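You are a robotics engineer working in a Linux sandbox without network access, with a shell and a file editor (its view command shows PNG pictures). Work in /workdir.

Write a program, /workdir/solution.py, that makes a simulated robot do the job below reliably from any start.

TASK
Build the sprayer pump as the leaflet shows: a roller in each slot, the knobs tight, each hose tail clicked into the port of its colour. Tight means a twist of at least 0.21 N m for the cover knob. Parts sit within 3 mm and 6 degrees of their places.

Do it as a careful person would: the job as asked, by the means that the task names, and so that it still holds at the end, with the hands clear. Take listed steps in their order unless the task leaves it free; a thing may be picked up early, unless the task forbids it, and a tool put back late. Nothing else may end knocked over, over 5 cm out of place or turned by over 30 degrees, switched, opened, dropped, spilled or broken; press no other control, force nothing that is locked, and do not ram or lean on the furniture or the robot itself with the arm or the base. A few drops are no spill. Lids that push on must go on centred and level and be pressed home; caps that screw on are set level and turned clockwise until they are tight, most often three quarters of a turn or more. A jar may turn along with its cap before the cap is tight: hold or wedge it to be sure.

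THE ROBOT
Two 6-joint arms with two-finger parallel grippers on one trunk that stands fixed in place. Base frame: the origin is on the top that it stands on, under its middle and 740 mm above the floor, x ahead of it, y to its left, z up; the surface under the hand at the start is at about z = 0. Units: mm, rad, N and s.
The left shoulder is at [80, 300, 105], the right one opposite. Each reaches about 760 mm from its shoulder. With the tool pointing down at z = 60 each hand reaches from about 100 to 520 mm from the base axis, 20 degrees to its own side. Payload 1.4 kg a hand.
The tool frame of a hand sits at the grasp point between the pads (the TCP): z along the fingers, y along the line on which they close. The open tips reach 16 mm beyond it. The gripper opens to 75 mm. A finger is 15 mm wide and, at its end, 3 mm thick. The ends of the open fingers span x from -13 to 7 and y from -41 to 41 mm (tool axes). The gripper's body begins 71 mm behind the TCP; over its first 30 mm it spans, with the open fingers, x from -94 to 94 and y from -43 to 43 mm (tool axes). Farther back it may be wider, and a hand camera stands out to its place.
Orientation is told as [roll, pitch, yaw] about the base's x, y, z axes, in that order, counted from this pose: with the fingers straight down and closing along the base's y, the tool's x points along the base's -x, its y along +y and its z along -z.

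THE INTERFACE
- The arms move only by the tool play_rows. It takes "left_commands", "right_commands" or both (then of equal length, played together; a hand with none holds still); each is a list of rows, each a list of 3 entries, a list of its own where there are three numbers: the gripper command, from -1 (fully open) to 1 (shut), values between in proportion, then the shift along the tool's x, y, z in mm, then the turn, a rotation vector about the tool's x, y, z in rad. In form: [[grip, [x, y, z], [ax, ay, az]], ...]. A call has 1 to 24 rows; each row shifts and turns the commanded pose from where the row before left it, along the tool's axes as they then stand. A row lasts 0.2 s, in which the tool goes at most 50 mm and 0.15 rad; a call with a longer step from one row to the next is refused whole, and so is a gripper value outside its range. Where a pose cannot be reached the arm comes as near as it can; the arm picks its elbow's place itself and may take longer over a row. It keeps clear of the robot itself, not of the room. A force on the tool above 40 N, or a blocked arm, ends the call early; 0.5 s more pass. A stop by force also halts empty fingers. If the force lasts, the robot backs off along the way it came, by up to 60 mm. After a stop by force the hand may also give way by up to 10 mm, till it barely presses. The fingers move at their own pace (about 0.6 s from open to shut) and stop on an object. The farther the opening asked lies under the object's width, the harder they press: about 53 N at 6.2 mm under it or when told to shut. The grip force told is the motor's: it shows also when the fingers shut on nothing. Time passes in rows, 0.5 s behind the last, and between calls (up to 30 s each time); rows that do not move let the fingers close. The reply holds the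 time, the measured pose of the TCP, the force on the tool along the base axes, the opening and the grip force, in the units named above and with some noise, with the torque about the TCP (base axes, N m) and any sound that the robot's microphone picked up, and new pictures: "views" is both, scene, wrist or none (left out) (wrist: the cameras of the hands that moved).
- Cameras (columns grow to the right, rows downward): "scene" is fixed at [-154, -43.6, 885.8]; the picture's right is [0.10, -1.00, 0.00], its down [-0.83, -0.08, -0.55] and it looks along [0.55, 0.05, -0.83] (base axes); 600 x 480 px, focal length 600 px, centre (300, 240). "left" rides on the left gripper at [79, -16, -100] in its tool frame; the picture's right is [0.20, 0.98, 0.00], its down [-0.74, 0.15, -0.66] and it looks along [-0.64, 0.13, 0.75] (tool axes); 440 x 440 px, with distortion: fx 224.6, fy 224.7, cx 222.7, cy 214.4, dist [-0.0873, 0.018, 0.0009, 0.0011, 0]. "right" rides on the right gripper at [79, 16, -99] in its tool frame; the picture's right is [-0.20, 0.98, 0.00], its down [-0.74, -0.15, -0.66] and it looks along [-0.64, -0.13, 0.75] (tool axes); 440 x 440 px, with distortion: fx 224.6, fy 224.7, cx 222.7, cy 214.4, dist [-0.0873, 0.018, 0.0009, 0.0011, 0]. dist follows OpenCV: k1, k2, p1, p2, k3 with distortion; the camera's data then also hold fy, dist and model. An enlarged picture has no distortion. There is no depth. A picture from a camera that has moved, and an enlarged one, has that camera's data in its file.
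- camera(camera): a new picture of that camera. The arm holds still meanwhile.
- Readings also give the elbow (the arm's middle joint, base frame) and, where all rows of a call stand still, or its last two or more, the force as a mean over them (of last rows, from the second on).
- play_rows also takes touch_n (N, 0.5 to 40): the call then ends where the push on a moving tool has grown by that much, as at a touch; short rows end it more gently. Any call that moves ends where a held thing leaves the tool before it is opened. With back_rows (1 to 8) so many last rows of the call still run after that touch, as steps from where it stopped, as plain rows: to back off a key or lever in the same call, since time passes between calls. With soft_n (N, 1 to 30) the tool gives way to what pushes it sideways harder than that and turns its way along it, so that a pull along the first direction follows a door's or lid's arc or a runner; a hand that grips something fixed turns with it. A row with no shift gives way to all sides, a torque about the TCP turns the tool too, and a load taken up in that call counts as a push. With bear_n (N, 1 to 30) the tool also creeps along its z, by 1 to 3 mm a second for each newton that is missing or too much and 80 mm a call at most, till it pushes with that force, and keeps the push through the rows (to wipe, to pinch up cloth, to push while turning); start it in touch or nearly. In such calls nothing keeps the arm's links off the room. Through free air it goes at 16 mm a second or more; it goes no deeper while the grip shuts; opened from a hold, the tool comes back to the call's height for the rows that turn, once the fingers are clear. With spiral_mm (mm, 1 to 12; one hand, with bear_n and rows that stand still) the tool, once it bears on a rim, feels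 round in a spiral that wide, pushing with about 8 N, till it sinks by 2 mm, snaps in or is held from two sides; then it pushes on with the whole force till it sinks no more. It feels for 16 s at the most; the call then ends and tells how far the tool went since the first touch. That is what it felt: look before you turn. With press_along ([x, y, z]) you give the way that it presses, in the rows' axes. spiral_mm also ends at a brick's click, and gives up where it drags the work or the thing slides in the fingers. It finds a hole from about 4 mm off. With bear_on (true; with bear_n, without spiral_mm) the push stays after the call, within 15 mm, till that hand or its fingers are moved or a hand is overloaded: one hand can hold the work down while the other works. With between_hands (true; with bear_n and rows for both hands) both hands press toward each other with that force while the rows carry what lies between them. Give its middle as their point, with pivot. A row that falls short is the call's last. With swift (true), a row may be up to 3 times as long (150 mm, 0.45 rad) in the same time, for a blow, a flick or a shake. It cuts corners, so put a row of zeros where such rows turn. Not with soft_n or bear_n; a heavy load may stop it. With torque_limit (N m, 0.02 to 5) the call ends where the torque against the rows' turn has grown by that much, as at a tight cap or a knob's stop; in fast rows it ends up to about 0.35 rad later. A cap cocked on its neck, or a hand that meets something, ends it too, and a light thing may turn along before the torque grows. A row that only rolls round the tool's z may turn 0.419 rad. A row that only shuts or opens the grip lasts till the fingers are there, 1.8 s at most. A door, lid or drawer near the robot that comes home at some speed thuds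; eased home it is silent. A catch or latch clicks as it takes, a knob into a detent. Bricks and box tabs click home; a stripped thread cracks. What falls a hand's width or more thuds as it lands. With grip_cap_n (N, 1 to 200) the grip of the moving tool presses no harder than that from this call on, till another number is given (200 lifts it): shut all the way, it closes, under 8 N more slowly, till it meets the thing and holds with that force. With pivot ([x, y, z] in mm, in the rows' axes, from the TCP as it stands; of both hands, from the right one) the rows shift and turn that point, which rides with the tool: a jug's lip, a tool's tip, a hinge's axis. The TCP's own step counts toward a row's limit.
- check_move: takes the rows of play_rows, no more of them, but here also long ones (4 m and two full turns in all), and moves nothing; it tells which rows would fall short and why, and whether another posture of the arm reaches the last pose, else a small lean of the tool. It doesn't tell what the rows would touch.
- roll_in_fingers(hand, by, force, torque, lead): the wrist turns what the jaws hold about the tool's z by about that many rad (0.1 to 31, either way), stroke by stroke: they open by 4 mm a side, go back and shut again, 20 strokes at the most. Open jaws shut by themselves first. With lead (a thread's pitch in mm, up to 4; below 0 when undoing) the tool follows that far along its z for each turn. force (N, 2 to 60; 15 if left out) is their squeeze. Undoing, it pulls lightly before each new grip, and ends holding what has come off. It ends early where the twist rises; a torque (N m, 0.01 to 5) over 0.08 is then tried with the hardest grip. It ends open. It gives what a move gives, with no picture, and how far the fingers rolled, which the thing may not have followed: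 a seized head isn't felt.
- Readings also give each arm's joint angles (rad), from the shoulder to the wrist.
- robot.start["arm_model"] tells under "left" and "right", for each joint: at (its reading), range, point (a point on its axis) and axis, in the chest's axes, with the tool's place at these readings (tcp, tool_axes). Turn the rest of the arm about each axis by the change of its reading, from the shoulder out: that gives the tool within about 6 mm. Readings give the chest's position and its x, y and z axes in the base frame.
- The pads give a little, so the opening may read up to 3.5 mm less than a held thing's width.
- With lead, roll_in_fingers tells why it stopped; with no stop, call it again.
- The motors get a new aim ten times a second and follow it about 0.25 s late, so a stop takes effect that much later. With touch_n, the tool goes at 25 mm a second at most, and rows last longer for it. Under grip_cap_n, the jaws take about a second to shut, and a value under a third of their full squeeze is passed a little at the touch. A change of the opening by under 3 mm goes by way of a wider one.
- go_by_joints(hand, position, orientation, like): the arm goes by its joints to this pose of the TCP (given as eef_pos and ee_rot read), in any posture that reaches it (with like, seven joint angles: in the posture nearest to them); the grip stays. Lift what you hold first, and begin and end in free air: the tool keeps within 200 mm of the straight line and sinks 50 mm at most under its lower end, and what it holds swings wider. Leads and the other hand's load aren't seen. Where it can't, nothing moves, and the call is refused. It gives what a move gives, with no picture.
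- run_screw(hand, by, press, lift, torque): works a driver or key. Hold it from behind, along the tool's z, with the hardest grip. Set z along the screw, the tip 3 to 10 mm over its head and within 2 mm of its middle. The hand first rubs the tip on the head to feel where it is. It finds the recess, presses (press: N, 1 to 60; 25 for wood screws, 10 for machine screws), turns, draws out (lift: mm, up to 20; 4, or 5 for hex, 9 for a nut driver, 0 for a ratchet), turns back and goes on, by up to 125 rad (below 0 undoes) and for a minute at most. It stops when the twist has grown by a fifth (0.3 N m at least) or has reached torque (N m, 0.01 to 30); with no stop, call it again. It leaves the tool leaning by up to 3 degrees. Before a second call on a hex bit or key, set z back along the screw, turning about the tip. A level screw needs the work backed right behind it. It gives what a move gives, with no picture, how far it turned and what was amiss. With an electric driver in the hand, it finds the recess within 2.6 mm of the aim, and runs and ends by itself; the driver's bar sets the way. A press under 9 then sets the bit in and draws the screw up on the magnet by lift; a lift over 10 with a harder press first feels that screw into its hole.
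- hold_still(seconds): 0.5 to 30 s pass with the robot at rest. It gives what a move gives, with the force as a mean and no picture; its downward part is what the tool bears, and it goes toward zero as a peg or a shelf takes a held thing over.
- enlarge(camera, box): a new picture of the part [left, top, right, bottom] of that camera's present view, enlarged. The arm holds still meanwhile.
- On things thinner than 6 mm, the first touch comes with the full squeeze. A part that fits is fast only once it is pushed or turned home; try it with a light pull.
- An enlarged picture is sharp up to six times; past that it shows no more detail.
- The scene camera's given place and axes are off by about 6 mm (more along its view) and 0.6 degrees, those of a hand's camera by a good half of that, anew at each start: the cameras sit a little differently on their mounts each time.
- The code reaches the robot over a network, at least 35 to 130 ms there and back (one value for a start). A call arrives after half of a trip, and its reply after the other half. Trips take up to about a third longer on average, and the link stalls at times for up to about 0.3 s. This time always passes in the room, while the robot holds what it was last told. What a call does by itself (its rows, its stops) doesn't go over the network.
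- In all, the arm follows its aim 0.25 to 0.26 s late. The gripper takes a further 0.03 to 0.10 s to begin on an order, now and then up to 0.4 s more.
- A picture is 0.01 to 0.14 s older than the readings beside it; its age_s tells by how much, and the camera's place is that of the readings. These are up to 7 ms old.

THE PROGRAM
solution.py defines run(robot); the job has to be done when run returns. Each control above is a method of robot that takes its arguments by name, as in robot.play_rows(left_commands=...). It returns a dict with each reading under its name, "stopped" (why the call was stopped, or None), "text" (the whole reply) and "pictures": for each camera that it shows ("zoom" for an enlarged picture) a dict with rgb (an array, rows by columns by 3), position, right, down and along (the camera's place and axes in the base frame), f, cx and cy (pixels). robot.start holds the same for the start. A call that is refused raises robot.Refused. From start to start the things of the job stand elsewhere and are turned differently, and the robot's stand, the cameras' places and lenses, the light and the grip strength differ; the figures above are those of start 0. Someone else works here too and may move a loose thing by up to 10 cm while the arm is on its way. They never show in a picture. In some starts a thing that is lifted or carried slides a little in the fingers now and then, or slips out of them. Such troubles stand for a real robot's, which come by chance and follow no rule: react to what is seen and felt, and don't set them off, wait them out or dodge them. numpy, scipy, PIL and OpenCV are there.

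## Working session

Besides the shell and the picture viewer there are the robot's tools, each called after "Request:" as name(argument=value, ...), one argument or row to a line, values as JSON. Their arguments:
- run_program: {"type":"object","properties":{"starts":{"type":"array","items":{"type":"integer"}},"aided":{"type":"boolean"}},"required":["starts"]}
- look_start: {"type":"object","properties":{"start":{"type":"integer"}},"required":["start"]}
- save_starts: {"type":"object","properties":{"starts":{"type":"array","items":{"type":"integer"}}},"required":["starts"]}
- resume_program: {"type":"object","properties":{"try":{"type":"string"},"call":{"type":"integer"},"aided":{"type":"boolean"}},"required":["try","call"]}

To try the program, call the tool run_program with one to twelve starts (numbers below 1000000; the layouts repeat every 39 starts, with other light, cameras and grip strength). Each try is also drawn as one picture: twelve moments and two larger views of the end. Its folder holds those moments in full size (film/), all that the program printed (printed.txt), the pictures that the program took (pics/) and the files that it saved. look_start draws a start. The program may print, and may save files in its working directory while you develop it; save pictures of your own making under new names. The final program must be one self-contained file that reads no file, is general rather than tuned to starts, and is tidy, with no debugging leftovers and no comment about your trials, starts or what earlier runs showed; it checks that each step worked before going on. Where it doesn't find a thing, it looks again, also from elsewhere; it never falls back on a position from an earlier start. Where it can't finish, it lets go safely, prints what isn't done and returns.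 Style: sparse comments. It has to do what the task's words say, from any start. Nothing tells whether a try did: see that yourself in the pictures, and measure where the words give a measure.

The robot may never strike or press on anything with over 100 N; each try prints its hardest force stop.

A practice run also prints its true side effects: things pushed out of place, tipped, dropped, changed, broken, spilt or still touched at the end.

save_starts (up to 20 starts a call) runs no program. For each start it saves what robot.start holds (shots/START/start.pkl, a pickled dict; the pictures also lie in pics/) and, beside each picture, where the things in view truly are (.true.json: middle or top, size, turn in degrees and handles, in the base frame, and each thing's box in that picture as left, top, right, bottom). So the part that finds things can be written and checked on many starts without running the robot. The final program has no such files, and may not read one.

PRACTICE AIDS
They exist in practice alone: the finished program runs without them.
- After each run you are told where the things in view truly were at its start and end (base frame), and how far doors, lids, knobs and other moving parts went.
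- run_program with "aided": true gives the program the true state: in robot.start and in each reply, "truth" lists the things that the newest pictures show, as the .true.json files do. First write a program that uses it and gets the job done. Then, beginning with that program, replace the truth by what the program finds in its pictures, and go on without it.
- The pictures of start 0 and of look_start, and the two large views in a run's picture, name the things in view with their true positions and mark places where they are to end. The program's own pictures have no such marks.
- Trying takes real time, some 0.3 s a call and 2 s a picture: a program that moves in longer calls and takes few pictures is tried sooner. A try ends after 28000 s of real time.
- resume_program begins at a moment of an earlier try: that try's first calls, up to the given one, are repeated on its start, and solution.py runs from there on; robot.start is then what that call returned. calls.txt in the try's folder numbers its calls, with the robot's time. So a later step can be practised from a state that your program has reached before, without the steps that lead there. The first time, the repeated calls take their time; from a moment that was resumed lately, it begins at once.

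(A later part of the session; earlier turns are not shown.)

```bash
cd /workdir && awk '/STEP roller 3/{f=1} /RECOVER/{f=0; if(n)exit} f{n++; print}' runs/026_start3/dbg.txt | cut -c1-165 | tail -34;  echo; awk '/STEP roller 5/{f=1} /STEP roller 6/{f=0} f' runs/026_start16/dbg.txt | grep -v "   T "| cut -c1-165 | head -60
```

```text
  fit v59 pump (0.04 -0.66 0.21 yaw 0.1 lean 0.03 0.06) d [0.49 -0.01 0.24 | 0.03 0.07 0.17] share 0.70 n 131
  ERR roller ahead -0.38 aside 0.43 z 0.66
  RET fetch 
  fit v60 seated_rotor (0.62 -5.38 116.54 yaw 59.5 lean -0.01 0.10) d [0.39 -0.36 -0.17 | -0.05 0.01 -0.14] share 0.66 n 71
 202  250.8 n1  foot  22.9  -6.2  78.4 lag  -1.0  -0.7   1.9 |   0.2   0.6  -0.0 F  -0.5   0.2   2.4 Tz -0.02 s0 1.0 w 14.4 57.7  
 203  251.6 n1  foot  23.7  -6.7  76.2 lag  -0.2  -1.0   2.0 |  -0.0   0.6  -0.1 F  -1.2  -0.7   1.9 Tz -0.04 s0 1.0 w 14.4 57.6  
 204  252.3 n1  foot  24.4  -6.5  73.6 lag   0.5  -0.8   1.8 |  -0.0   0.5  -0.1 F   0.4  -0.2   2.3 Tz -0.02 s0 0.2 w 14.4 57.9  
 205  253.1 n1  foot  24.0  -6.1  71.4 lag   0.1  -0.4   1.9 |  -0.1   0.5  -0.1 F  -0.8  -0.5   2.5 Tz -0.03 s0 1.0 w 14.4 57.8  
 206  253.9 n1  foot  23.7  -6.4  70.0 lag  -0.2  -0.6   2.8 |  -0.1   0.5  -0.0 F   0.1   1.0   2.4 Tz 0.03 s0 0.2 w 14.4 58.7  
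 207  254.7 n1  foot  24.2  -5.8  69.3 lag   0.3  -0.1   2.1 |  -0.1   0.5  -0.1 F  -0.8  -4.7   0.3 Tz 0.01 s0 0.2 w 14.4 58.0  
 208  255.5 n1  foot  23.9  -4.9  67.5 lag  -0.1   0.8   2.8 |  -0.0   0.6  -0.1 F   0.1  -1.4   2.8 Tz 0.03 s0 1.0 w 14.4 57.9  
 209  256.2 n1  foot  23.9  -4.6  67.4 lag  -0.1   1.1   2.7 |  -0.0   0.6  -0.1 F   0.1  -0.4   3.1 Tz -0.03 s0 1.0 w 14.4 57.5  
 210  257.0 n1  foot  24.2  -5.8  65.9 lag   0.3   0.1   1.1 |  -0.3   0.6  -0.1 F  -0.3   3.4   1.9 Tz 0.00 s0 1.0 w 14.4 57.9  
 211  257.8 n1  foot  24.2  -6.1  63.6 lag   0.2  -0.2   1.3 |  -0.3   0.6  -0.1 F  -1.0   3.8   2.6 Tz -0.03 s0 1.0 w 14.4 57.9  
 212  258.6 n1  foot  24.4  -6.1  61.0 lag   0.5  -0.2   0.8 |  -0.3   0.6  -0.1 F  -0.2  -0.4   0.8 Tz 0.00 s0 1.0 w 14.4 57.3  
 213  259.4 n1  foot  25.5  -5.5  59.6 lag   1.6   0.2   1.9 |  -0.2   0.5  -0.2 F   0.0   1.3   2.4 Tz -0.03 s0 1.0 w 14.4 58.1  
 214  260.1 n1  foot  24.7  -5.5  56.6 lag   0.7   0.3   1.2 |  -0.1   0.5  -0.1 F   0.2   1.0   2.2 Tz -0.01 s0 0.6 w 14.4 58.1  
 215  260.9 n1  foot  24.6  -6.3  53.0 lag   0.7  -0.5  -0.1 |  -0.2   0.6  -0.1 F  -0.0   3.6   2.3 Tz 0.01 s0 0.6 w 14.4 58.4  
 216  261.7 n1  foot  25.1  -6.5  51.1 lag   1.2  -0.7   0.3 |  -0.2   0.6  -0.2 F  -0.7   2.0   2.3 Tz 0.00 s0 0.6 w 14.4 58.4  
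 217  262.5 n1  foot  25.0  -5.6  50.1 lag   1.1   0.2   1.6 |  -0.2   0.5  -0.2 F   1.2  -4.9  -0.3 Tz -0.01 s0 -0.2 w 14.4 58.0  
 218  263.3 n1  foot  24.9  -5.8  48.2 lag   0.9   0.0   2.2 |  -0.2   0.5  -0.2 F   0.2   0.4   2.0 Tz -0.02 s0 -1.0 w 14.4 57.4  
 219  264.1 n1  foot  24.7  -5.9  45.5 lag   0.8  -0.1   1.5 |  -0.2   0.6  -0.2 F   0.2  -0.6   2.6 Tz -0.01 s0 -1.0 w 14.4 58.4  
  RET lower 10.742611373792194
  RET insert 
 220  265.4 n3  foot  24.5  -5.5  44.7 lag   0.4   0.1   0.7 |   0.0   0.4  -0.0 F   0.9   7.2   5.0 Tz 0.00 s0 -1.0 w 24.3 0.1  
 221  266.8 n4  tip   25.4  -2.6  83.1 lag   0.2   3.0  -0.5 |   0.5  -0.1  -0.0 F  -0.2  -5.8  -2.3 Tz -0.01 s0 0.6 w 24.3 0.0  
 224  277.8 n48 tip    0.7  11.9 139.9 lag   2.9  -0.6   1.1 |   0.0   0.1  -0.9 F   2.2  -8.9  -4.4 Tz -0.11 s0 -1.0 w 24.3 0.0  
  SEATV roller v62 merit 1.00 off [ 5.03  0.76 -0.  ]
 227  285.3 n31 tip   49.2  15.4 139.5 lag   0.4   0.1   0.6 |   0.1  -0.6   0.5 F  -1.4  -6.0  -2.8 Tz 0.04 s0 1.0 w 24.3 0.1  
  SEATV roller v63 merit 1.00 off [ 6.08  0.84 -0.  ]
 229  289.5 n17 tip   23.7  26.0 139.5 lag   1.3  -2.5   0.5 |  -0.3   0.5  -0.6 F   0.4   5.1   4.4 Tz -0.04 s0 -1.0 w 24.3 0.1  
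  SEATV roller v64 merit 1.00 off [ 5.12  0.78 -0.  ]
  SEAT roller False
  SEATT roller est seat (24.29 -5.64 65.80 yaw 157.6 lean 0.03 0.06) true [29.  -5.4 50. ] 159.0 0 [34.0, 65.0]

STEP roller 5 call 267 t 331 20:27:33
PLAN roller (-216.08 -33.68 45.00 yaw 0.6 lean 0.00 0.00) -> (11.76 15.15 65.60 yaw -60.0 lean 0.00 0.00) tilt 0.18 swing 0.05 -0.47 room -9.6 cpu 2.4
 268  337.0 n13 tip  -212.9 -29.9  88.2 lag   3.1   3.6   3.2 |   0.5  -0.1   0.2 F   7.2  -9.5  -4.4 Tz 0.02 s0 -1.0 w 38.3 0.0  
  fit v73 roller (-217.02 -34.02 45.18 yaw 0.6 lean -0.10 0.24) d [-0.06 0.53 0.18 | -0.24 -0.10 0.00] share 1.00 n 38
  LOC roller share 1.00 n 38
 270  338.4 n3  tip  -211.1 -35.1  53.0 lag   5.6  -0.9  -0.2 |  -0.9  -1.0   0.1 F  -7.6  10.1   1.6 Tz 0.05 s0 -1.0 w 38.3 0.0  
 271  339.3 n1  tip  -216.2 -32.8  52.6 lag   0.8   1.3  -0.5 |  -0.0  -0.1   0.2 F  -7.2   9.2   1.6 Tz 0.06 s0 -1.0 w 38.3 0.1  
 272  340.1 n1  tip  -217.4 -33.3  52.2 lag  -0.3   0.6  -1.0 |   0.2   0.0   0.1 F  -6.6   9.5   2.2 Tz 0.05 s0 -1.0 w 38.3 0.0  
  fit v74 roller (-217.13 -33.85 45.46 yaw 0.6 lean -0.20 0.30) d [0.58 -0.18 0.27 | -0.30 -0.20 -0.01] share 0.97 n 36
  LOC roller share 0.97 n 36
 274  341.3 n2  tip  -217.1 -34.5  38.0 lag  -0.0  -0.6   1.5 |   0.1  -0.1   0.1 F  -4.0   7.4   1.4 Tz 0.02 s0 -1.0 w 38.3 0.1  
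  fit v75 roller (-217.24 -33.31 45.48 yaw 0.6 lean -0.18 0.16) d [-0.10 0.21 0.02 | -0.17 -0.17 0.00] share 1.00 n 37
  LOC roller share 1.00 n 37
 276  343.0 n3  tip  -218.2 -33.6  37.5 lag  -1.0   0.2   1.0 |   0.2   0.2   0.1 F  -1.6   1.7   0.5 Tz -0.01 s0 -1.0 w 14.7 52.2  
 277  344.4 n3  foot -219.9 -29.6  35.4 lag  -2.3   3.2  -1.1 |   0.8   0.6   0.1 F   0.8  -0.3  -3.5 Tz -0.01 s0 -1.0 w 14.7 52.1  
  fit v76 whole_roller (-220.34 -30.97 68.74 yaw 0.7 lean -0.98 -1.19) d [-0.75 -0.95 2.37 | 0.38 -1.56 -0.00] share 0.94 n 44
  hold (tool frame) top [-0.61  0.08  6.87] foot [ 5.51 -0.72 37.25] vs plan [0.57 -0.87 0.10 | 0.05 -1.82 -0.10] depth 9.1 True
  HOLDT est-true [-1.58  1.66  2.24] tilt est 1.5 true 2
  RET pick None
 279  349.6 n22 foot   8.0  21.8 138.9 lag  -1.9   2.7  -0.1 |  -0.1   0.6   0.7 F  -0.5   4.0   1.3 Tz 0.06 s0 1.0 w 14.7 52.3  
  fit v77 whole_roller (8.94 18.80 169.24 yaw -59.1 lean 1.29 -6.11) d [-0.35 0.44 -0.49 | -0.17 -0.47 0.00] share 0.72 n 34
  fit v77 whole_roller (9.25 20.69 168.39 yaw -59.1 lean 1.98 -3.36) d [-1.71 1.64 -1.54 | -2.17 -2.49 0.08] share 0.79 n 37
  fit v77 whole_roller (9.61 21.99 168.02 yaw -58.9 lean 2.84 -0.85) d [-0.54 0.02 -1.60 | 2.60 1.05 -0.05] share 0.85 n 39
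  fit v77 whole_roller (7.96 18.07 158.77 yaw -57.2 lean -4.22 -23.90) d [1.07 -0.54 1.03 | 0.43 2.23 0.00] share 0.56 n 35
  fit v77 whole_roller (9.45 25.03 165.98 yaw -58.8 lean 1.83 1.76) d [1.08 -2.79 2.41 | 2.11 -1.71 -0.10] share 0.74 n 35
  hold (tool frame) top [-3.93  0.52  9.56] foot [ 5.23 -0.72 39.15] vs plan [-2.06 1.84 -1.96 | -4.08 -6.01 0.08] depth 7.3 True
  HOLDT est-true [ 0.35  2.92 -1.46] tilt est 3.0 true 7
FAIL check_hold Failure('it has slid in the fingers')
FAIL fetch Failure('it has slid in the fingers')
RECOVER
 282  352.0 n6  foot   7.8  23.9 158.3 lag   0.0   0.0   0.0 |   0.0  -0.0  -0.0 F   0.2  -9.2  -6.8 Tz 0.01 s0 1.0 w 14.7 52.2 STOP left hand out of reach, approach
 283  356.9 n21 foot -213.3 -36.2  46.5 lag   3.7  -2.6   2.1 |  -0.6  -0.4  -0.7 F  -0.3   0.5   2.5 Tz -0.07 s0 -1.0 w 14.7 51.8  
  fit v78 whole_roller (-214.06 -36.21 77.37 yaw -0.1 lean -0.16 -0.81) d [-0.60 -0.28 -0.12 | 1.40 0.21 0.02] share 0.85 n 40
  hold (tool frame) top [-3.65  1.05  9.85] foot [ 4.95 -0.57 39.59] vs plan [-2.35 1.34 -2.30 | -2.79 -5.92 0.12] depth 7.0 True
  HOLDT est-true [-3.3   2.69 -1.13] tilt est 0.8 true 6
 285  357.8 n1  foot -217.3 -33.1  46.9 lag  -0.1  -0.2   0.5 |   0.5   0.0  -0.5 F   5.5  -8.1  -3.0 Tz -0.07 s0 1.0 w 14.7 52.3  
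 286  358.6 n1  foot -215.7 -34.1  45.8 lag   1.4  -1.0   2.0 |   0.2  -0.2  -0.6 F   0.2  -0.6   2.6 Tz -0.06 s0 0.2 w 14.7 51.7  
 287  359.4 n1  foot -215.2 -35.3  43.9 lag   1.7  -2.0   2.3 |  -0.0  -0.3  -0.5 F   0.7  -1.3   2.1 Tz -0.03 s0 -0.2 w 14.7 52.1  
 288  360.3 n1  foot -216.1 -34.9  40.7 lag   0.8  -1.5   1.6 |  -0.2  -0.4  -0.4 F   0.6  -1.1   0.9 Tz -0.05 s0 -0.2 w 14.7 52.0  
 289  361.1 n1  foot -216.8 -34.2  38.9 lag   0.1  -0.8   2.3 |  -0.2  -0.4  -0.4 F   0.7  -0.3   2.2 Tz 0.01 s0 -0.2 w 14.7 52.0  
 290  361.9 n1  foot -217.3 -33.4  36.6 lag  -0.3   0.0   2.2 |  -0.2  -0.2  -0.4 F   0.1   0.0   2.1 Tz -0.12 s0 -0.2 w 14.7 51.5  
 291  362.7 n1  foot -218.0 -33.1  33.9 lag  -0.9   0.2   1.8 |  -0.1  -0.2  -0.4 F   0.1  -0.8   2.9 Tz -0.05 s0 -0.2 w 14.7 52.3  
 292  363.5 n1  foot -217.5 -33.5  31.5 lag  -0.5  -0.1   1.5 |  -0.2  -0.2  -0.4 F  -1.1   0.2   3.2 Tz -0.07 s0 0.2 w 14.7 52.6  
 293  364.4 n1  foot -217.0 -34.1  28.5 lag   0.0  -0.7   0.6 |  -0.3  -0.3  -0.3 F  -1.8   2.1   2.0 Tz -0.09 s0 1.0 w 14.7 52.2  
 294  365.2 n1  foot -217.0 -33.7  28.3 lag   0.0  -0.2   0.4 |  -0.3  -0.3  -0.3 F   2.4  -3.9  -0.2 Tz -0.10 s0 0.2 w 14.7 52.0  
 295  366.0 n1  foot -217.7 -33.4  27.1 lag  -0.7  -0.0   1.6 |  -0.2  -0.2  -0.3 F   2.0  -2.7   0.5 Tz -0.07 s0 1.0 w 14.7 51.9  
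 296  367.0 n1  foot -218.0 -32.4  25.6 lag  -0.9   1.0   2.6 |  -0.1  -0.1  -0.2 F  -1.2  -1.2   2.5 Tz -0.09 s0 1.0 w 14.7 52.0  
 297  367.8 n1  foot -217.5 -33.2  23.1 lag  -0.4   0.2   0.1 |  -0.2  -0.2  -0.2 F  -1.6   1.7   2.6 Tz -0.04 s0 1.0 w 14.7 51.8  
 298  368.6 n1  foot -216.8 -34.4  20.2 lag   0.2  -0.9  -0.6 |  -0.4  -0.4  -0.2 F  -3.0   4.2   2.2 Tz -0.06 s0 1.0 w 14.7 51.7  
 299  369.4 n1  foot -217.4 -33.0  20.2 lag  -0.3   0.4   1.7 |  -0.2  -0.2  -0.2 F   0.4  -0.9   2.0 Tz -0.07 s0 1.0 w 14.7 52.8  
 300  370.3 n1  foot -217.8 -33.0  18.0 lag  -0.7   0.3   1.8 |  -0.1  -0.1  -0.2 F   0.5  -1.1   3.3 Tz -0.07 s0 1.0 w 14.7 52.4  
 301  371.1 n1  foot -217.6 -33.5  15.9 lag  -0.6  -0.1   1.7 |  -0.2  -0.2  -0.2 F  -0.8  -0.1   1.9 Tz -0.07 s0 1.0 w 14.7 52.1  
 302  371.9 n1  foot -217.1 -33.8  13.4 lag  -0.1  -0.4   1.5 |  -0.2  -0.2  -0.2 F  -3.4   1.5   4.1 Tz -0.05 s0 1.0 w 14.7 51.8  
  RET lower -1.0900427593748603
 303  373.1 n3  foot -217.1 -33.8  11.5 lag  -0.0  -0.4  -0.4 |  -0.2  -0.2  -0.3 F  -1.0   1.1   1.7 Tz 0.03 s0 0.2 w 24.4 0.0  
 304  374.5 n4  tip  -217.5 -31.3  54.0 lag  -1.9   3.3  -0.5 |   0.4   0.2  -0.0 F   2.7  -4.7  -2.2 Tz -0.02 s0 1.0 w 24.4 0.1  
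  RET put_back None
 305  377.8 n13 tip  -113.4 -156.7 185.0 lag  -1.9  -0.5   0.5 |  -0.3   0.6   0.9 F  -4.3   4.2   4.2 Tz 0.05 s0 1.0 w 24.4 0.0  
  fit v79 roller (-216.84 -33.89 43.96 yaw -0.1 lean 0.04 -0.01) d [-0.80 0.98 -1.04 | 0.01 0.04 -0.05] share 0.89 n 34
SURVEY [('roller', [-266.0, -34.0]), ('bearing', [-60.0, -109.0]), ('green hose tail', [10.0, -109.0]), ('red hose tail', [70.0, -109.0]), ('cover', [204.0, 45.0]), 
```

```bash
cd /workdir && awk '/STEP knob 2/{f=1} /STEP knob 3/{f=0} f' runs/026_start17/dbg.txt | grep -v "   T "| cut -c1-175 | head -72 | tail -62; echo; awk '/STEP knob 2/{f=1} /STEP knob 3/{f=0} f' runs/026_start15/dbg.txt | cut -c1-200 | tail -22
```

```text
  LOC knob share 0.00 n 0
FAIL pick Failure('it is no longer where it was')
FAIL fit_knob Failure('it is no longer where it was')
RECOVER
 643  800.2 n3  tip  212.5 -80.4  46.8 lag   0.4  -0.7   0.1 |   0.1  -0.1   0.7 F   4.0   7.4   1.6 Tz 0.05 s0 0.6 w 65.1 0.0  
 644  802.0 n6  tip  214.9 -77.9  85.3 lag   2.4   2.4  -1.5 |   0.5  -0.3  -0.1 F   0.1  -0.4  -3.0 Tz 0.00 s0 -0.2 w 65.1 0.1  
 645  806.8 n21 tip  -106.2 -144.9 183.4 lag   9.1  -4.2  -0.9 |  -0.4  -0.7   1.4 F   2.0  -1.0  -3.8 Tz -0.05 s0 -1.0 w 65.1 0.1  
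 647  809.9 n9  tip   14.7 -100.7 183.6 lag   5.7  -0.7  -0.8 |  -0.1  -0.2   1.7 F  -0.0  -4.5  -4.6 Tz -0.04 s0 1.0 w 65.1 0.1  
 649  812.6 n8  tip  131.0 -107.2 185.0 lag   6.1   5.4   0.6 |   0.2  -0.3   2.0 F  -2.0  -6.4  -4.4 Tz -0.02 s0 1.0 w 65.1 0.1  
  fit v143 knob (200.72 -0.49 37.05 yaw 0.2 lean 0.04 0.35) d [-0.44 0.26 -0.95 | -0.35 0.05 0.23] share 0.99 n 84
  fit v143 knob (200.69 -0.55 37.11 yaw 60.0 lean 0.02 0.34) d [-0.08 0.51 -0.89 | -0.16 0.30 2.71] share 1.00 n 85
SURVEY [('green hose tail', [10.0, -109.0]), ('red hose tail', [70.0, -109.0]), ('knob', [275.0, -79.0]), ('knob', [201.0, -1.0])] missing []
PLAN knob (274.80 -79.36 38.00 yaw 60.4 lean 0.00 0.00) -> (-47.63 -27.50 100.30 yaw -161.2 lean 0.00 0.00) tilt 0.06 angle 3.14 cpu 0.5
 651  816.5 n12 tip  278.1 -69.8  82.2 lag   3.4   9.5   4.2 |   0.1   0.1   2.8 F  -0.6  -1.2   2.3 Tz 0.06 s0 1.0 w 53.7 0.0  
  fit v144 knob (274.32 -80.37 38.46 yaw 60.1 lean -0.06 -0.92) d [0.08 -0.41 0.46 | 0.40 -0.83 -0.29] share 0.90 n 88
  fit v144 knob (274.33 -80.37 38.46 yaw 60.1 lean -0.04 -0.93) d [-0.31 0.38 0.46 | 0.38 -0.85 -5.98] share 0.90 n 87
  LOC knob share 0.90 n 88
 653  818.0 n3  tip  277.4 -73.3  46.1 lag   3.3   7.2  -0.4 |  -0.6   0.7   2.8 F   5.3   8.0   1.2 Tz 0.06 s0 1.0 w 53.7 0.1  
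 654  818.8 n1  tip  274.2 -76.9  44.8 lag  -0.0   3.5  -1.7 |  -0.3   0.4   1.2 F   5.7   8.3   1.4 Tz 0.06 s0 1.0 w 53.7 0.1  
 655  819.7 n1  tip  276.5 -78.1  47.6 lag   2.2   2.2   1.1 |   0.2   0.0   0.6 F   7.1   8.6   1.5 Tz 0.04 s0 1.0 w 53.7 0.0  
 656  820.5 n1  tip  276.9 -77.7  48.6 lag   2.5   2.6   2.1 |   0.3  -0.2   0.6 F   0.8   0.4  -3.1 Tz 0.06 s0 1.0 w 53.7 0.1  
 657  821.2 n1  tip  277.3 -77.7  50.0 lag   2.9   2.5   3.6 |   0.6  -0.4   0.6 F   5.5   8.2   1.9 Tz 0.03 s0 1.0 w 53.7 0.0  
 658  822.0 n1  tip  277.4 -78.1  50.4 lag   2.9   2.0   4.0 |   0.7  -0.4   0.5 F   4.7   5.3  -0.3 Tz 0.04 s0 0.2 w 53.7 0.1  
 659  822.9 n1  tip  276.5 -78.6  49.0 lag   2.1   1.6   2.5 |   0.5  -0.3   0.5 F   6.4   7.8   2.0 Tz 0.05 s0 -0.6 w 53.7 0.1  
 660  823.7 n1  tip  276.7 -78.4  49.0 lag   2.3   1.8   2.6 |   0.6  -0.4   0.5 F   3.6   4.9  -0.4 Tz 0.05 s0 -0.6 w 53.7 0.2  
 661  824.5 n1  tip  276.7 -78.4  49.0 lag   2.3   1.8   2.6 |   0.6  -0.4   0.5 F   5.1   4.9   0.1 Tz 0.06 s0 -0.6 w 53.7 0.1  
 662  825.3 n1  tip  275.4 -77.5  48.8 lag   1.0   2.7   2.3 |   0.6  -0.4   0.8 F  -0.9  -1.2  -2.2 Tz 0.03 s0 -1.0 w 53.7 0.1  
  fit v145 knob (274.69 -80.35 38.43 yaw 60.0 lean -0.41 -0.62) d [-0.00 0.04 -0.03 | -0.04 -0.74 -0.08] share 0.96 n 86
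  fit v145 knob (274.69 -80.36 38.45 yaw 60.0 lean -0.41 -0.62) d [-0.01 0.04 -0.02 | -0.08 -0.74 -5.79] share 0.96 n 86
  LOC knob share 0.96 n 86
 664  826.5 n2  tip  275.6 -77.5  36.6 lag   0.8   2.6   7.1 |   0.7  -0.5   0.8 F   0.6  -0.7   2.2 Tz 0.04 s0 -0.2 w 53.7 0.0  
 665  827.3 n1  tip  276.2 -76.5  33.9 lag   1.3   3.7   4.5 |   0.7  -0.5   0.5 F  -5.1  -5.7   0.5 Tz 0.06 s0 -0.2 w 53.7 0.0  
 666  828.1 n1  tip  276.4 -76.4  33.7 lag   1.5   3.8   4.3 |   0.7  -0.5   0.4 F  -3.7  -5.0  -0.4 Tz 0.06 s0 0.6 w 53.7 0.0  
 667  828.9 n1  tip  276.4 -76.6  31.8 lag   1.6   3.5   2.4 |   0.7  -0.5   0.3 F   0.4   1.0   2.0 Tz 0.02 s0 1.0 w 53.7 0.0  
 668  829.7 n1  tip  277.2 -76.2  31.9 lag   2.3   3.9   2.4 |   0.7  -0.6   0.3 F  -6.3  -6.4  -1.7 Tz 0.06 s0 1.0 w 53.7 0.0  
 669  830.5 n1  tip  278.3 -77.6  31.2 lag   3.5   2.6   1.7 |   0.8  -0.6  -0.1 F   4.2   5.9   1.5 Tz 0.07 s0 1.0 w 53.7 0.1  
 670  831.3 n1  tip  278.6 -76.7  31.8 lag   3.7   3.4   2.4 |   0.9  -0.7  -0.1 F  -2.6  -2.6  -2.8 Tz 0.06 s0 1.0 w 53.7 0.0  
 671  832.1 n1  tip  278.8 -76.7  32.0 lag   3.9   3.4   2.5 |   0.9  -0.7  -0.1 F   4.2   6.0  -0.2 Tz 0.06 s0 -0.6 w 53.7 0.0  
 672  833.0 n1  tip  280.5 -75.1  34.2 lag   5.5   4.9   4.8 |   1.3  -1.0  -0.1 F   5.1   6.2   1.2 Tz 0.04 s0 -0.6 w 53.7 0.1  
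 673  833.8 n1  tip  279.4 -75.6  34.5 lag   4.5   4.4   5.0 |   1.3  -0.9  -0.1 F   3.1   2.9  -1.8 Tz 0.02 s0 -1.0 w 53.7 0.2  
  fit v146 knob (274.86 -79.86 39.16 yaw 60.0 lean -0.37 -0.73) d [-0.38 0.04 0.73 | 0.05 -0.82 -0.02] share 0.98 n 85
  fit v146 knob (274.86 -79.87 39.18 yaw 60.1 lean -0.35 -0.75) d [-0.38 0.08 0.75 | 0.03 -0.83 -5.71] share 0.95 n 83
  LOC knob share 0.98 n 85
 675  834.7 n1  tip  279.0 -74.9  34.8 lag   3.9   4.6   4.6 |   1.4  -0.9  -0.0 F   0.8   0.4  -3.2 Tz 0.02 s0 -0.2 w 53.7 0.1  
 676  835.5 n1  tip  278.0 -75.8  34.8 lag   2.9   3.7   4.6 |   1.3  -1.0   0.1 F   4.4   7.1   0.8 Tz 0.01 s0 -1.0 w 53.7 0.1  
 677  836.3 n1  tip  277.7 -76.2  34.6 lag   2.6   3.3   4.4 |   1.2  -0.9   0.1 F   4.0   3.2  -0.8 Tz 0.04 s0 -1.0 w 53.7 0.2  
 678  837.1 n1  tip  277.5 -75.3  34.6 lag   2.3   4.3   4.4 |   1.1  -1.0   0.2 F  -0.4  -1.3  -1.5 Tz 0.06 s0 -1.0 w 53.7 0.0  
 679  837.9 n1  tip  277.1 -75.1  34.7 lag   1.9   4.5   4.6 |   1.1  -1.0   0.2 F   2.8   2.2  -0.2 Tz 0.07 s0 -0.2 w 53.7 0.0  
 680  838.7 n1  tip  278.4 -75.3  35.5 lag   3.2   4.3   5.3 |   1.2  -1.1   0.0 F  -5.2  -6.0  -1.3 Tz -0.01 s0 1.0 w 53.7 0.2  
 681  839.5 n1  tip  278.1 -75.1  35.6 lag   3.0   4.5   5.4 |   1.1  -1.0   0.1 F  -6.4  -6.6  -1.9 Tz 0.00 s0 1.0 w 53.7 0.0  
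 682  840.3 n1  tip  278.4 -75.3  35.2 lag   3.2   4.3   5.0 |   1.2  -1.0   0.0 F  -3.9  -4.3  -0.4 Tz 0.02 s0 1.0 w 53.7 0.0  
 683  841.1 n1  tip  278.5 -75.3  35.2 lag   3.3   4.3   5.0 |   1.2  -1.0   0.0 F  -4.1  -4.7  -0.8 Tz 0.08 s0 1.0 w 53.7 0.0  
 684  841.9 n1  tip  278.6 -75.5  35.1 lag   3.4   4.1   4.9 |   1.2  -1.0   0.0 F  -2.7  -3.1   0.6 Tz -0.02 s0 1.0 w 53.7 0.1  
 685  843.3 n3  tip  278.7 -75.7  34.7 lag   3.6   3.9   4.5 |   1.0  -0.9  -0.0 F  -5.4  -7.5   0.8 Tz 0.03 s0 0.2 w 28.7 54.3  
 686  844.7 n4  foot 280.4 -73.8  39.8 lag   5.0   5.4   2.7 |   1.1  -0.9  -0.1 F   0.5   0.8   0.9 Tz 0.07 s0 -0.6 w 28.7 54.1  
  fit v147 knob (279.85 -75.31 62.71 yaw 59.5 lean -1.18 -1.63) d [-1.00 -0.39 -1.01 | -0.01 -0.59 -0.35] share 1.00 n 84
  hold (tool frame) top [ 5.3   0.41 11.95] foot [ 7.04  0.51 35.88] vs plan [-5.43 1.12 -5.27 | 0.34 0.69 -0.23] depth 3.7 True
  HOLDT est-true [1.5  0.48 0.72] tilt est 2.0 true 1
FAIL check_hold Failure('it has slid in the fingers')
FAIL pick Failure('it has slid in the fingers')
FAIL fit_knob Failure('it has slid in the fingers')
RECOVER

 768  987.0 n24 foot -50.9 -28.7  76.1 lag   0.0   0.0   0.0 |   0.0   0.0  -0.0 F  -2.1   9.6   4.9 Tz -0.38 s0 1.0 w 29.3 56.0 STOP stopped in row 7 (left hand): the torque grew by the amount asked;
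 769  988.8 n3  foot -50.6 -28.7  76.1 lag   0.2   0.1  -0.0 |  -0.0   0.0   0.0 F   0.1  -0.0   0.6 Tz -0.01 s0 1.0 w 47.4 0.0  
 770  990.5 n6  foot -47.8 -27.3  74.2 lag   2.7   1.4  -1.9 |   0.0  -0.6   0.4 F  -2.3   6.7   1.6 Tz -0.08 s0 -1.0 w 47.4 0.1  
  fit v158 knob (-49.04 -28.29 100.60 yaw -0.3 lean 0.48 0.31) d [0.38 0.08 0.46 | -0.31 0.48 -0.33] share 0.95 n 91
  fit v158 knob (-49.03 -28.29 100.61 yaw 59.6 lean 0.55 0.33) d [0.27 -0.28 0.47 | 0.30 0.57 2.35] share 0.95 n 91
 772  991.5 n1  foot -47.2 -26.2  74.4 lag   1.2   2.3  -2.2 |   0.1  -0.4   1.8 F  -2.1   4.5  -0.0 Tz -0.04 s0 -1.0 w 47.4 0.0  
 773  992.2 n1  foot -48.0 -25.7  76.7 lag   0.5   2.7   0.1 |   0.2  -0.3   1.6 F   2.6  -3.4  -3.9 Tz 0.06 s0 -1.0 w 47.4 0.0  
 774  993.0 n1  foot -48.5 -28.1  77.0 lag  -0.0   0.5   0.4 |   0.0  -0.3   1.6 F  -1.7   7.2   2.6 Tz 0.01 s0 -1.0 w 47.4 0.1  
 775  994.3 n3  foot -48.4 -28.4  76.9 lag   0.1   0.2   0.3 |  -0.1  -0.3   1.6 F   2.5  -5.9  -0.5 Tz 0.00 s0 -1.0 w 28.5 56.0  
  RET regrip 2.304502623695612
 776  995.1 n1  foot -48.5 -28.3  77.1 lag  -0.1   0.3   0.5 |  -0.1  -0.3   4.1 F   4.7  -9.2  -1.6 Tz 0.44 s0 -0.2 w 28.5 55.6  
 777  995.9 n1  foot -48.2 -28.4  77.2 lag   0.3   0.2   0.6 |   0.1  -0.3   4.8 F   4.1  -9.2  -1.8 Tz 0.49 s0 0.2 w 28.5 56.7  
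 778  996.7 n1  foot -48.9 -28.1  77.2 lag  -0.4   0.6   0.6 |  -0.1  -0.3   5.3 F   3.8  -6.2  -1.1 Tz 0.52 s0 -0.2 w 28.9 56.0  
 779  997.4 n1  foot -48.6 -28.5  77.1 lag  -0.1   0.1   0.5 |  -0.0  -0.3   5.6 F   3.3  -8.0  -1.9 Tz 0.55 s0 0.2 w 28.9 55.3  
 780  998.2 n1  foot -49.2 -28.4  77.2 lag  -0.8   0.3   0.6 |  -0.1  -0.3   5.9 F   3.8  -7.5  -1.2 Tz 0.63 s0 1.0 w 28.9 56.0  
  RET tighten True
 781  999.5 n3  foot -48.9 -29.9  78.5 lag  -0.4  -1.4   1.9 |   0.0  -0.3   2.0 F   1.0  -0.4  -0.3 Tz 0.07 s0 0.2 w 38.8 0.1  
 782 1000.9 n4  tip  -48.8 -32.0 111.6 lag   0.2  -2.1  -0.9 |  -0.0   0.1   0.8 F  -0.0   0.5  -2.9 Tz -0.07 s0 0.2 w 38.8 0.1  
  SEATV knob v159 merit 0.83 off [-2.42 -0.37  0.  ]
  SEAT knob True
  SEATT cover knob est seat (-48.24 -28.76 98.30 yaw 135.5 lean 0.14 -0.79) true [-48.1 -27.4  88. ] 108.0 0 [76.0, 100.0]
  RET fit_knob None
```

```bash
cd /workdir && ls && cat build.sh && wc -l src/*.py && cat src/d_arm.py
```

```text
build.sh
dev
mont.py
pics
runs
shots
solution.py
src
src_025
start0
tmp
#!/bin/bash
cd /workdir; cat src/*.py > dev/core.py
   89 src/a_geom.py
  244 src/b_shapes.py
  125 src/c_vision.py
  228 src/d_arm.py
  569 src/e_job.py
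 1255 total
# ---------------------------------------------------------------- arm

BACKLASH = np.array([.0024, .0003, .0003, .001, .0015, .0012])


def camera_pose(picture):
    axes = np.stack([picture['right'], picture['down'], picture['along']], 1)
    return frame(picture['position'], Rotation.from_matrix(axes).as_matrix())


class Arm:
    """One arm, with a model of where its tool truly is for given joint readings."""

    def __init__(self, robot, hand):
        self.robot, self.hand, self.reply = robot, hand, robot.start
        model, chest = robot.start['arm_model'][hand], np.array(robot.start['chest position'])
        self.used = norm(model['axis'], axis=1) > .5
        self.home, self.limits, self.axes, self.points = (
            np.array(model[key], float)[self.used] for key in ('at', 'range', 'axis', 'point'))
        self.axes /= norm(self.axes, axis=1)[:, None]
        self.points += chest
        self.rest = frame(model['tcp'] + chest, Rotation.from_matrix(np.transpose(model['tool_axes'])).as_matrix())
        self.lens = {key: robot.start['pictures'][hand][key] for key in ('f', 'cx', 'cy', 'dist')}
        self.size = robot.start['pictures'][hand]['rgb'].shape[0]
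        self.told_mount = self.mount = inv(self.told()) @ camera_pose(robot.start['pictures'][hand])
        self.shots = 1
        self.base, self.flange = np.eye(4), np.eye(4)
        self.offsets, self.backlash, self.side = np.zeros(6), np.zeros(6), np.zeros(6)
        self.angles, self.grip = self.home, -1.0
        self.least, self.sound = -np.inf, ''
        self.take_stock(True)

    def read(self, name):
        return self.reply[f'{self.hand}_{name}']

    def told(self):
        return frame(self.read('eef_pos'), Rotation.from_euler('xyz', self.read('ee_rot')).as_matrix() @ DOWNWARD)

    def take_stock(self, stopped):
        """Tracks the motors, and the side of its backlash on which each one lies."""
        angles = np.array(self.read('joint angles'))[self.used]
        self.side, self.angles = np.clip(self.side + (angles - self.angles) / .0025, -1, 1), angles
        self.motors = self.solve(self.told(), angles, self.chain)
        if stopped:
            self.aim, self.goal, self.trim = self.told(), self.joints, self.motors - self.joints

    def chain(self, joints):
        pose, axes, points = np.eye(4), np.zeros((6, 3)), np.zeros((6, 3))
        for i, angle in enumerate(joints - self.home):
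            axes[i], points[i] = pose[:3, :3] @ self.axes[i], moved(pose, self.points[i])
            turn = rot(self.axes[i] * angle)
            pose = pose @ frame(self.points[i] - turn @ self.points[i], turn)
        return pose @ self.rest, axes, points

    def true_chain(self, joints):
        pose, axes, points = self.chain(joints + self.offsets)
        return self.base @ pose @ self.flange, axes @ self.base[:3, :3].T, moved(self.base, points)

    def solve(self, target, joints=None, chain=None):
        joints = self.goal if joints is None else joints
        for _ in range(30):
            pose, axes, points = (chain or self.true_chain)(joints)
            miss = np.r_[target[:3, 3] - pose[:3, 3], 200 * turn_of(target @ inv(pose))]
            if np.abs(miss).max() < .005:
                return joints
            slopes = np.c_[np.cross(axes, pose[:3, 3] - points), 200 * axes]
            step = np.linalg.solve(slopes @ slopes.T + 4 * np.eye(6), slopes @ miss)
            joints = joints + step * min(1, .4 / np.abs(step).max())
        return np.full(6, np.nan)

    def reach(self, target):
        """The joints for a pose, found from a posture that faces it."""
        joints = self.home.copy()
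        pose, axes, _ = self.true_chain(joints)
        joints[0] += axes[0, 2] * wrap(self.bearing(target[:3, 3]) - self.bearing(pose[:3, 3]))
        return self.solve(target, joints)

    def can_reach(self, target):
        """In reach, off the joint limits, and with the elbow bent enough for fine work."""
        joints = self.reach(target)
        return bool(np.all((joints > self.limits[:, 0] + .08) & (joints < self.limits[:, 1] - .08))) and joints[2] > .8

    def bearing(self, place):
        away = place - moved(self.base, self.points[0])
        return np.arctan2(away[1], away[0])

    def eased(self, target):
        """The pose, leaning outward just as much as the wrist needs."""
        axis = heading(self.bearing(target[:3, 3]) - PI / 2)
        for lean in np.arange(0, 1, .03):
            pose = frame(target[:3, 3], rot(axis * lean) @ target[:3, :3])
            if self.can_reach(pose):
                return pose
        raise Failure('a place is out of reach')

    @property
    def joints(self):
        return self.motors - self.backlash * self.side

    @property
    def tool(self):
        return self.true_chain(self.joints)[0]

    @property
    def width(self):
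        return self.read('grip_width')

    @property
    def force(self):
        return self.base[:3, :3] @ self.read('force')

    def play(self, path, **options):
        """Runs through joint goals, one a row. False if the robot stopped short."""
        if not np.isfinite(path).all():
            raise Failure('a move is out of reach')
        for first in range(0, len(path), 24):
            rows, aim = [], self.aim
            for joints in path[first:first + 24]:
                pose = self.chain(joints + self.trim)[0]
                step, aim = twist_of(inv(aim) @ pose), pose
                rows.append([self.grip, step[:3].tolist(), step[3:].tolist()])
            try:
                self.reply = self.robot.play_rows(**{f'{self.hand}_commands': rows}, **options)
            except self.robot.Refused as refusal:
                raise Failure(f'a move was refused: {refusal}')
            self.aim, self.goal = aim, joints
            stopped = bool(self.reply['stopped']) or 'approached as far as' in self.reply['text']
            self.take_stock(stopped)
            self.sound = self.reply['text'].partition('heard:')[2].partition('\n')[0] or self.sound
            if self.width < self.least:
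                self.least = -np.inf
                raise Failure('it slipped out of the fingers')
            if stopped:
                return False
        return True

    def sweep(self, *targets):
        """Goes through poses by the joints, starting and ending gently."""
        path = [self.goal]
        for target in targets:
            start, end = path[-1], self.reach(target)
            if not np.isfinite(end).all():
                raise Failure('a place is out of reach')
            poses = [self.chain(joints)[0] for joints in np.linspace(start, end, 7)]
            steps = np.array([twist_of(inv(a) @ b) for a, b in zip(poses, poses[1:])])
            rows = 6 * 1.57 * max(norm(steps[:, :3], axis=1).max() / 40, norm(steps[:, 3:], axis=1).max() / .11)
            path += [start + (end - start) * (1 - np.cos(s)) / 2 for s in np.linspace(0, PI, int(rows) + 2)[1:]]
        self.trim = np.zeros(6)
        return self.play(path + path[-1:])

    def slide(self, target, pace=12.0, **options):
        """Goes straight to a pose, by `pace` mm a row at most."""
        start = self.true_chain(self.goal)[0]
        shift, turn = target[:3, 3] - start[:3, 3], turn_of(inv(start) @ target)
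        path = [self.goal]
        for s in np.linspace(0, 1, int(max(norm(shift) / pace, norm(turn) / .08)) + 2)[1:]:
            path.append(self.solve(frame(start[:3, 3] + s * shift, start[:3, :3] @ rot(s * turn)), path[-1]))
        return self.play(path[1:], **options)

    def miss(self, point):
        """How far a point of the tool lags behind its goal."""
        return moved(self.true_chain(self.goal)[0], point) - moved(self.tool, point)

    def correct(self, shift, point):
        """Shifts the next moves by the three big joints, whose friction matters least."""
        pose, axes, points = self.true_chain(self.joints)
        slopes = np.cross(axes, moved(pose, point) - points)[:3]
        self.trim = np.clip(self.trim + np.r_[np.linalg.solve(slopes.T, shift), 0, 0, 0], -.06, .06)

    def settle(self, point, within, tries=8):
        """Trims the joints till a point of the tool is near its goal."""
        if norm(turn_of(inv(self.tool) @ self.true_chain(self.goal)[0])) > .015:
            self.trim = np.clip(self.trim + .7 * (self.goal - self.joints), -.06, .06)
            self.play([self.goal])
        for _ in range(tries):
            miss = self.miss(point)
            if norm(miss * (1, 1, .6)) < within:
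                return
            self.correct(.8 * miss, point)
            self.play([self.goal])

    def open_to(self, width):
        self.grip, self.least = float(np.clip(1 - width / 37.5, -1, 1)), -np.inf
        self.play([self.goal] * 3)

    def clasp(self, width):
        """Shuts the fingers on something that wide, and from then on watches that it stays."""
        self.open_to(0)
        if not width - 4.5 < self.width < width + 2.5:
            raise Failure('the fingers missed it')
        self.least = width - 7

    def look(self, place=None, radius=0, posts=()):
        """An enlarged picture round a place, or the whole view."""
        half, middle = self.size / 2, np.full(2, self.size / 2)
        if place is not None:
            local = moved(inv(self.tool @ self.mount), place)
            ray, lens = local[:2] / max(local[2], 1), self.lens
            bend = 1 + lens['dist'][0] * min(ray @ ray, 2) + lens['dist'][1] * min(ray @ ray, 2) ** 2
            half = int(np.clip(lens['f'] * radius / max(local[2], 1), 37, half))
            middle = np.clip(lens['f'] * bend * ray + (lens['cx'], lens['cy']), half, self.size - half).round()
        box = [int(edge) for edge in (*(middle - half), *(middle + half))]
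        picture = self.robot.enlarge(camera=self.hand, box=box)['pictures']['zoom']
        self.shots += 1
        drift = twist_of(inv(self.told() @ self.told_mount) @ camera_pose(picture)) / self.shots
        self.told_mount = self.told_mount @ frame(drift[:3], drift[3:])
        self.motors = self.solve(camera_pose(picture) @ inv(self.told_mount), self.motors, self.chain)
        tool = self.tool
        return View(picture, tool @ self.mount, [moved(tool, hull) for hull in hand_hulls(self.width)], posts)

    def calibrate(self, sightings):
        """Fits the arm's errors to (motors, backlash sides, true camera pose) sightings."""
        motors, _, camera = sightings[0]
        told = self.chain(motors)[0] @ self.mount @ inv(camera)
        base, rim = inv(upright(told[:3, 3], yaw_of(told))), frame(RIM * UP)
        spread = np.r_[[30] * 3, .01, .01, .2, [.06] * 6, BACKLASH * .5 + .0004, [1] * 3, [.006] * 3]

        def misses(scaled):
            x = scaled * spread
            self.base, self.flange = base @ frame(x[:3], x[3:6]), frame(x[18:21], x[21:])
            self.offsets, self.backlash = x[6:12], BACKLASH + x[12:18]
            errors = [twist_of(inv(rim) @ self.true_chain(motors - self.backlash * side)[0] @ self.mount @ inv(camera) @ rim)
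                      for motors, side, camera in sightings]
            errors = np.array(errors) / np.repeat([.4, .002], 3)
            return np.r_[(errors / (1 + (errors / 4) ** 2) ** .25).ravel(), scaled]

        return misses(least_squares(misses, np.zeros(24), max_nfev=20).x)[:-24].reshape(-1, 6)
```

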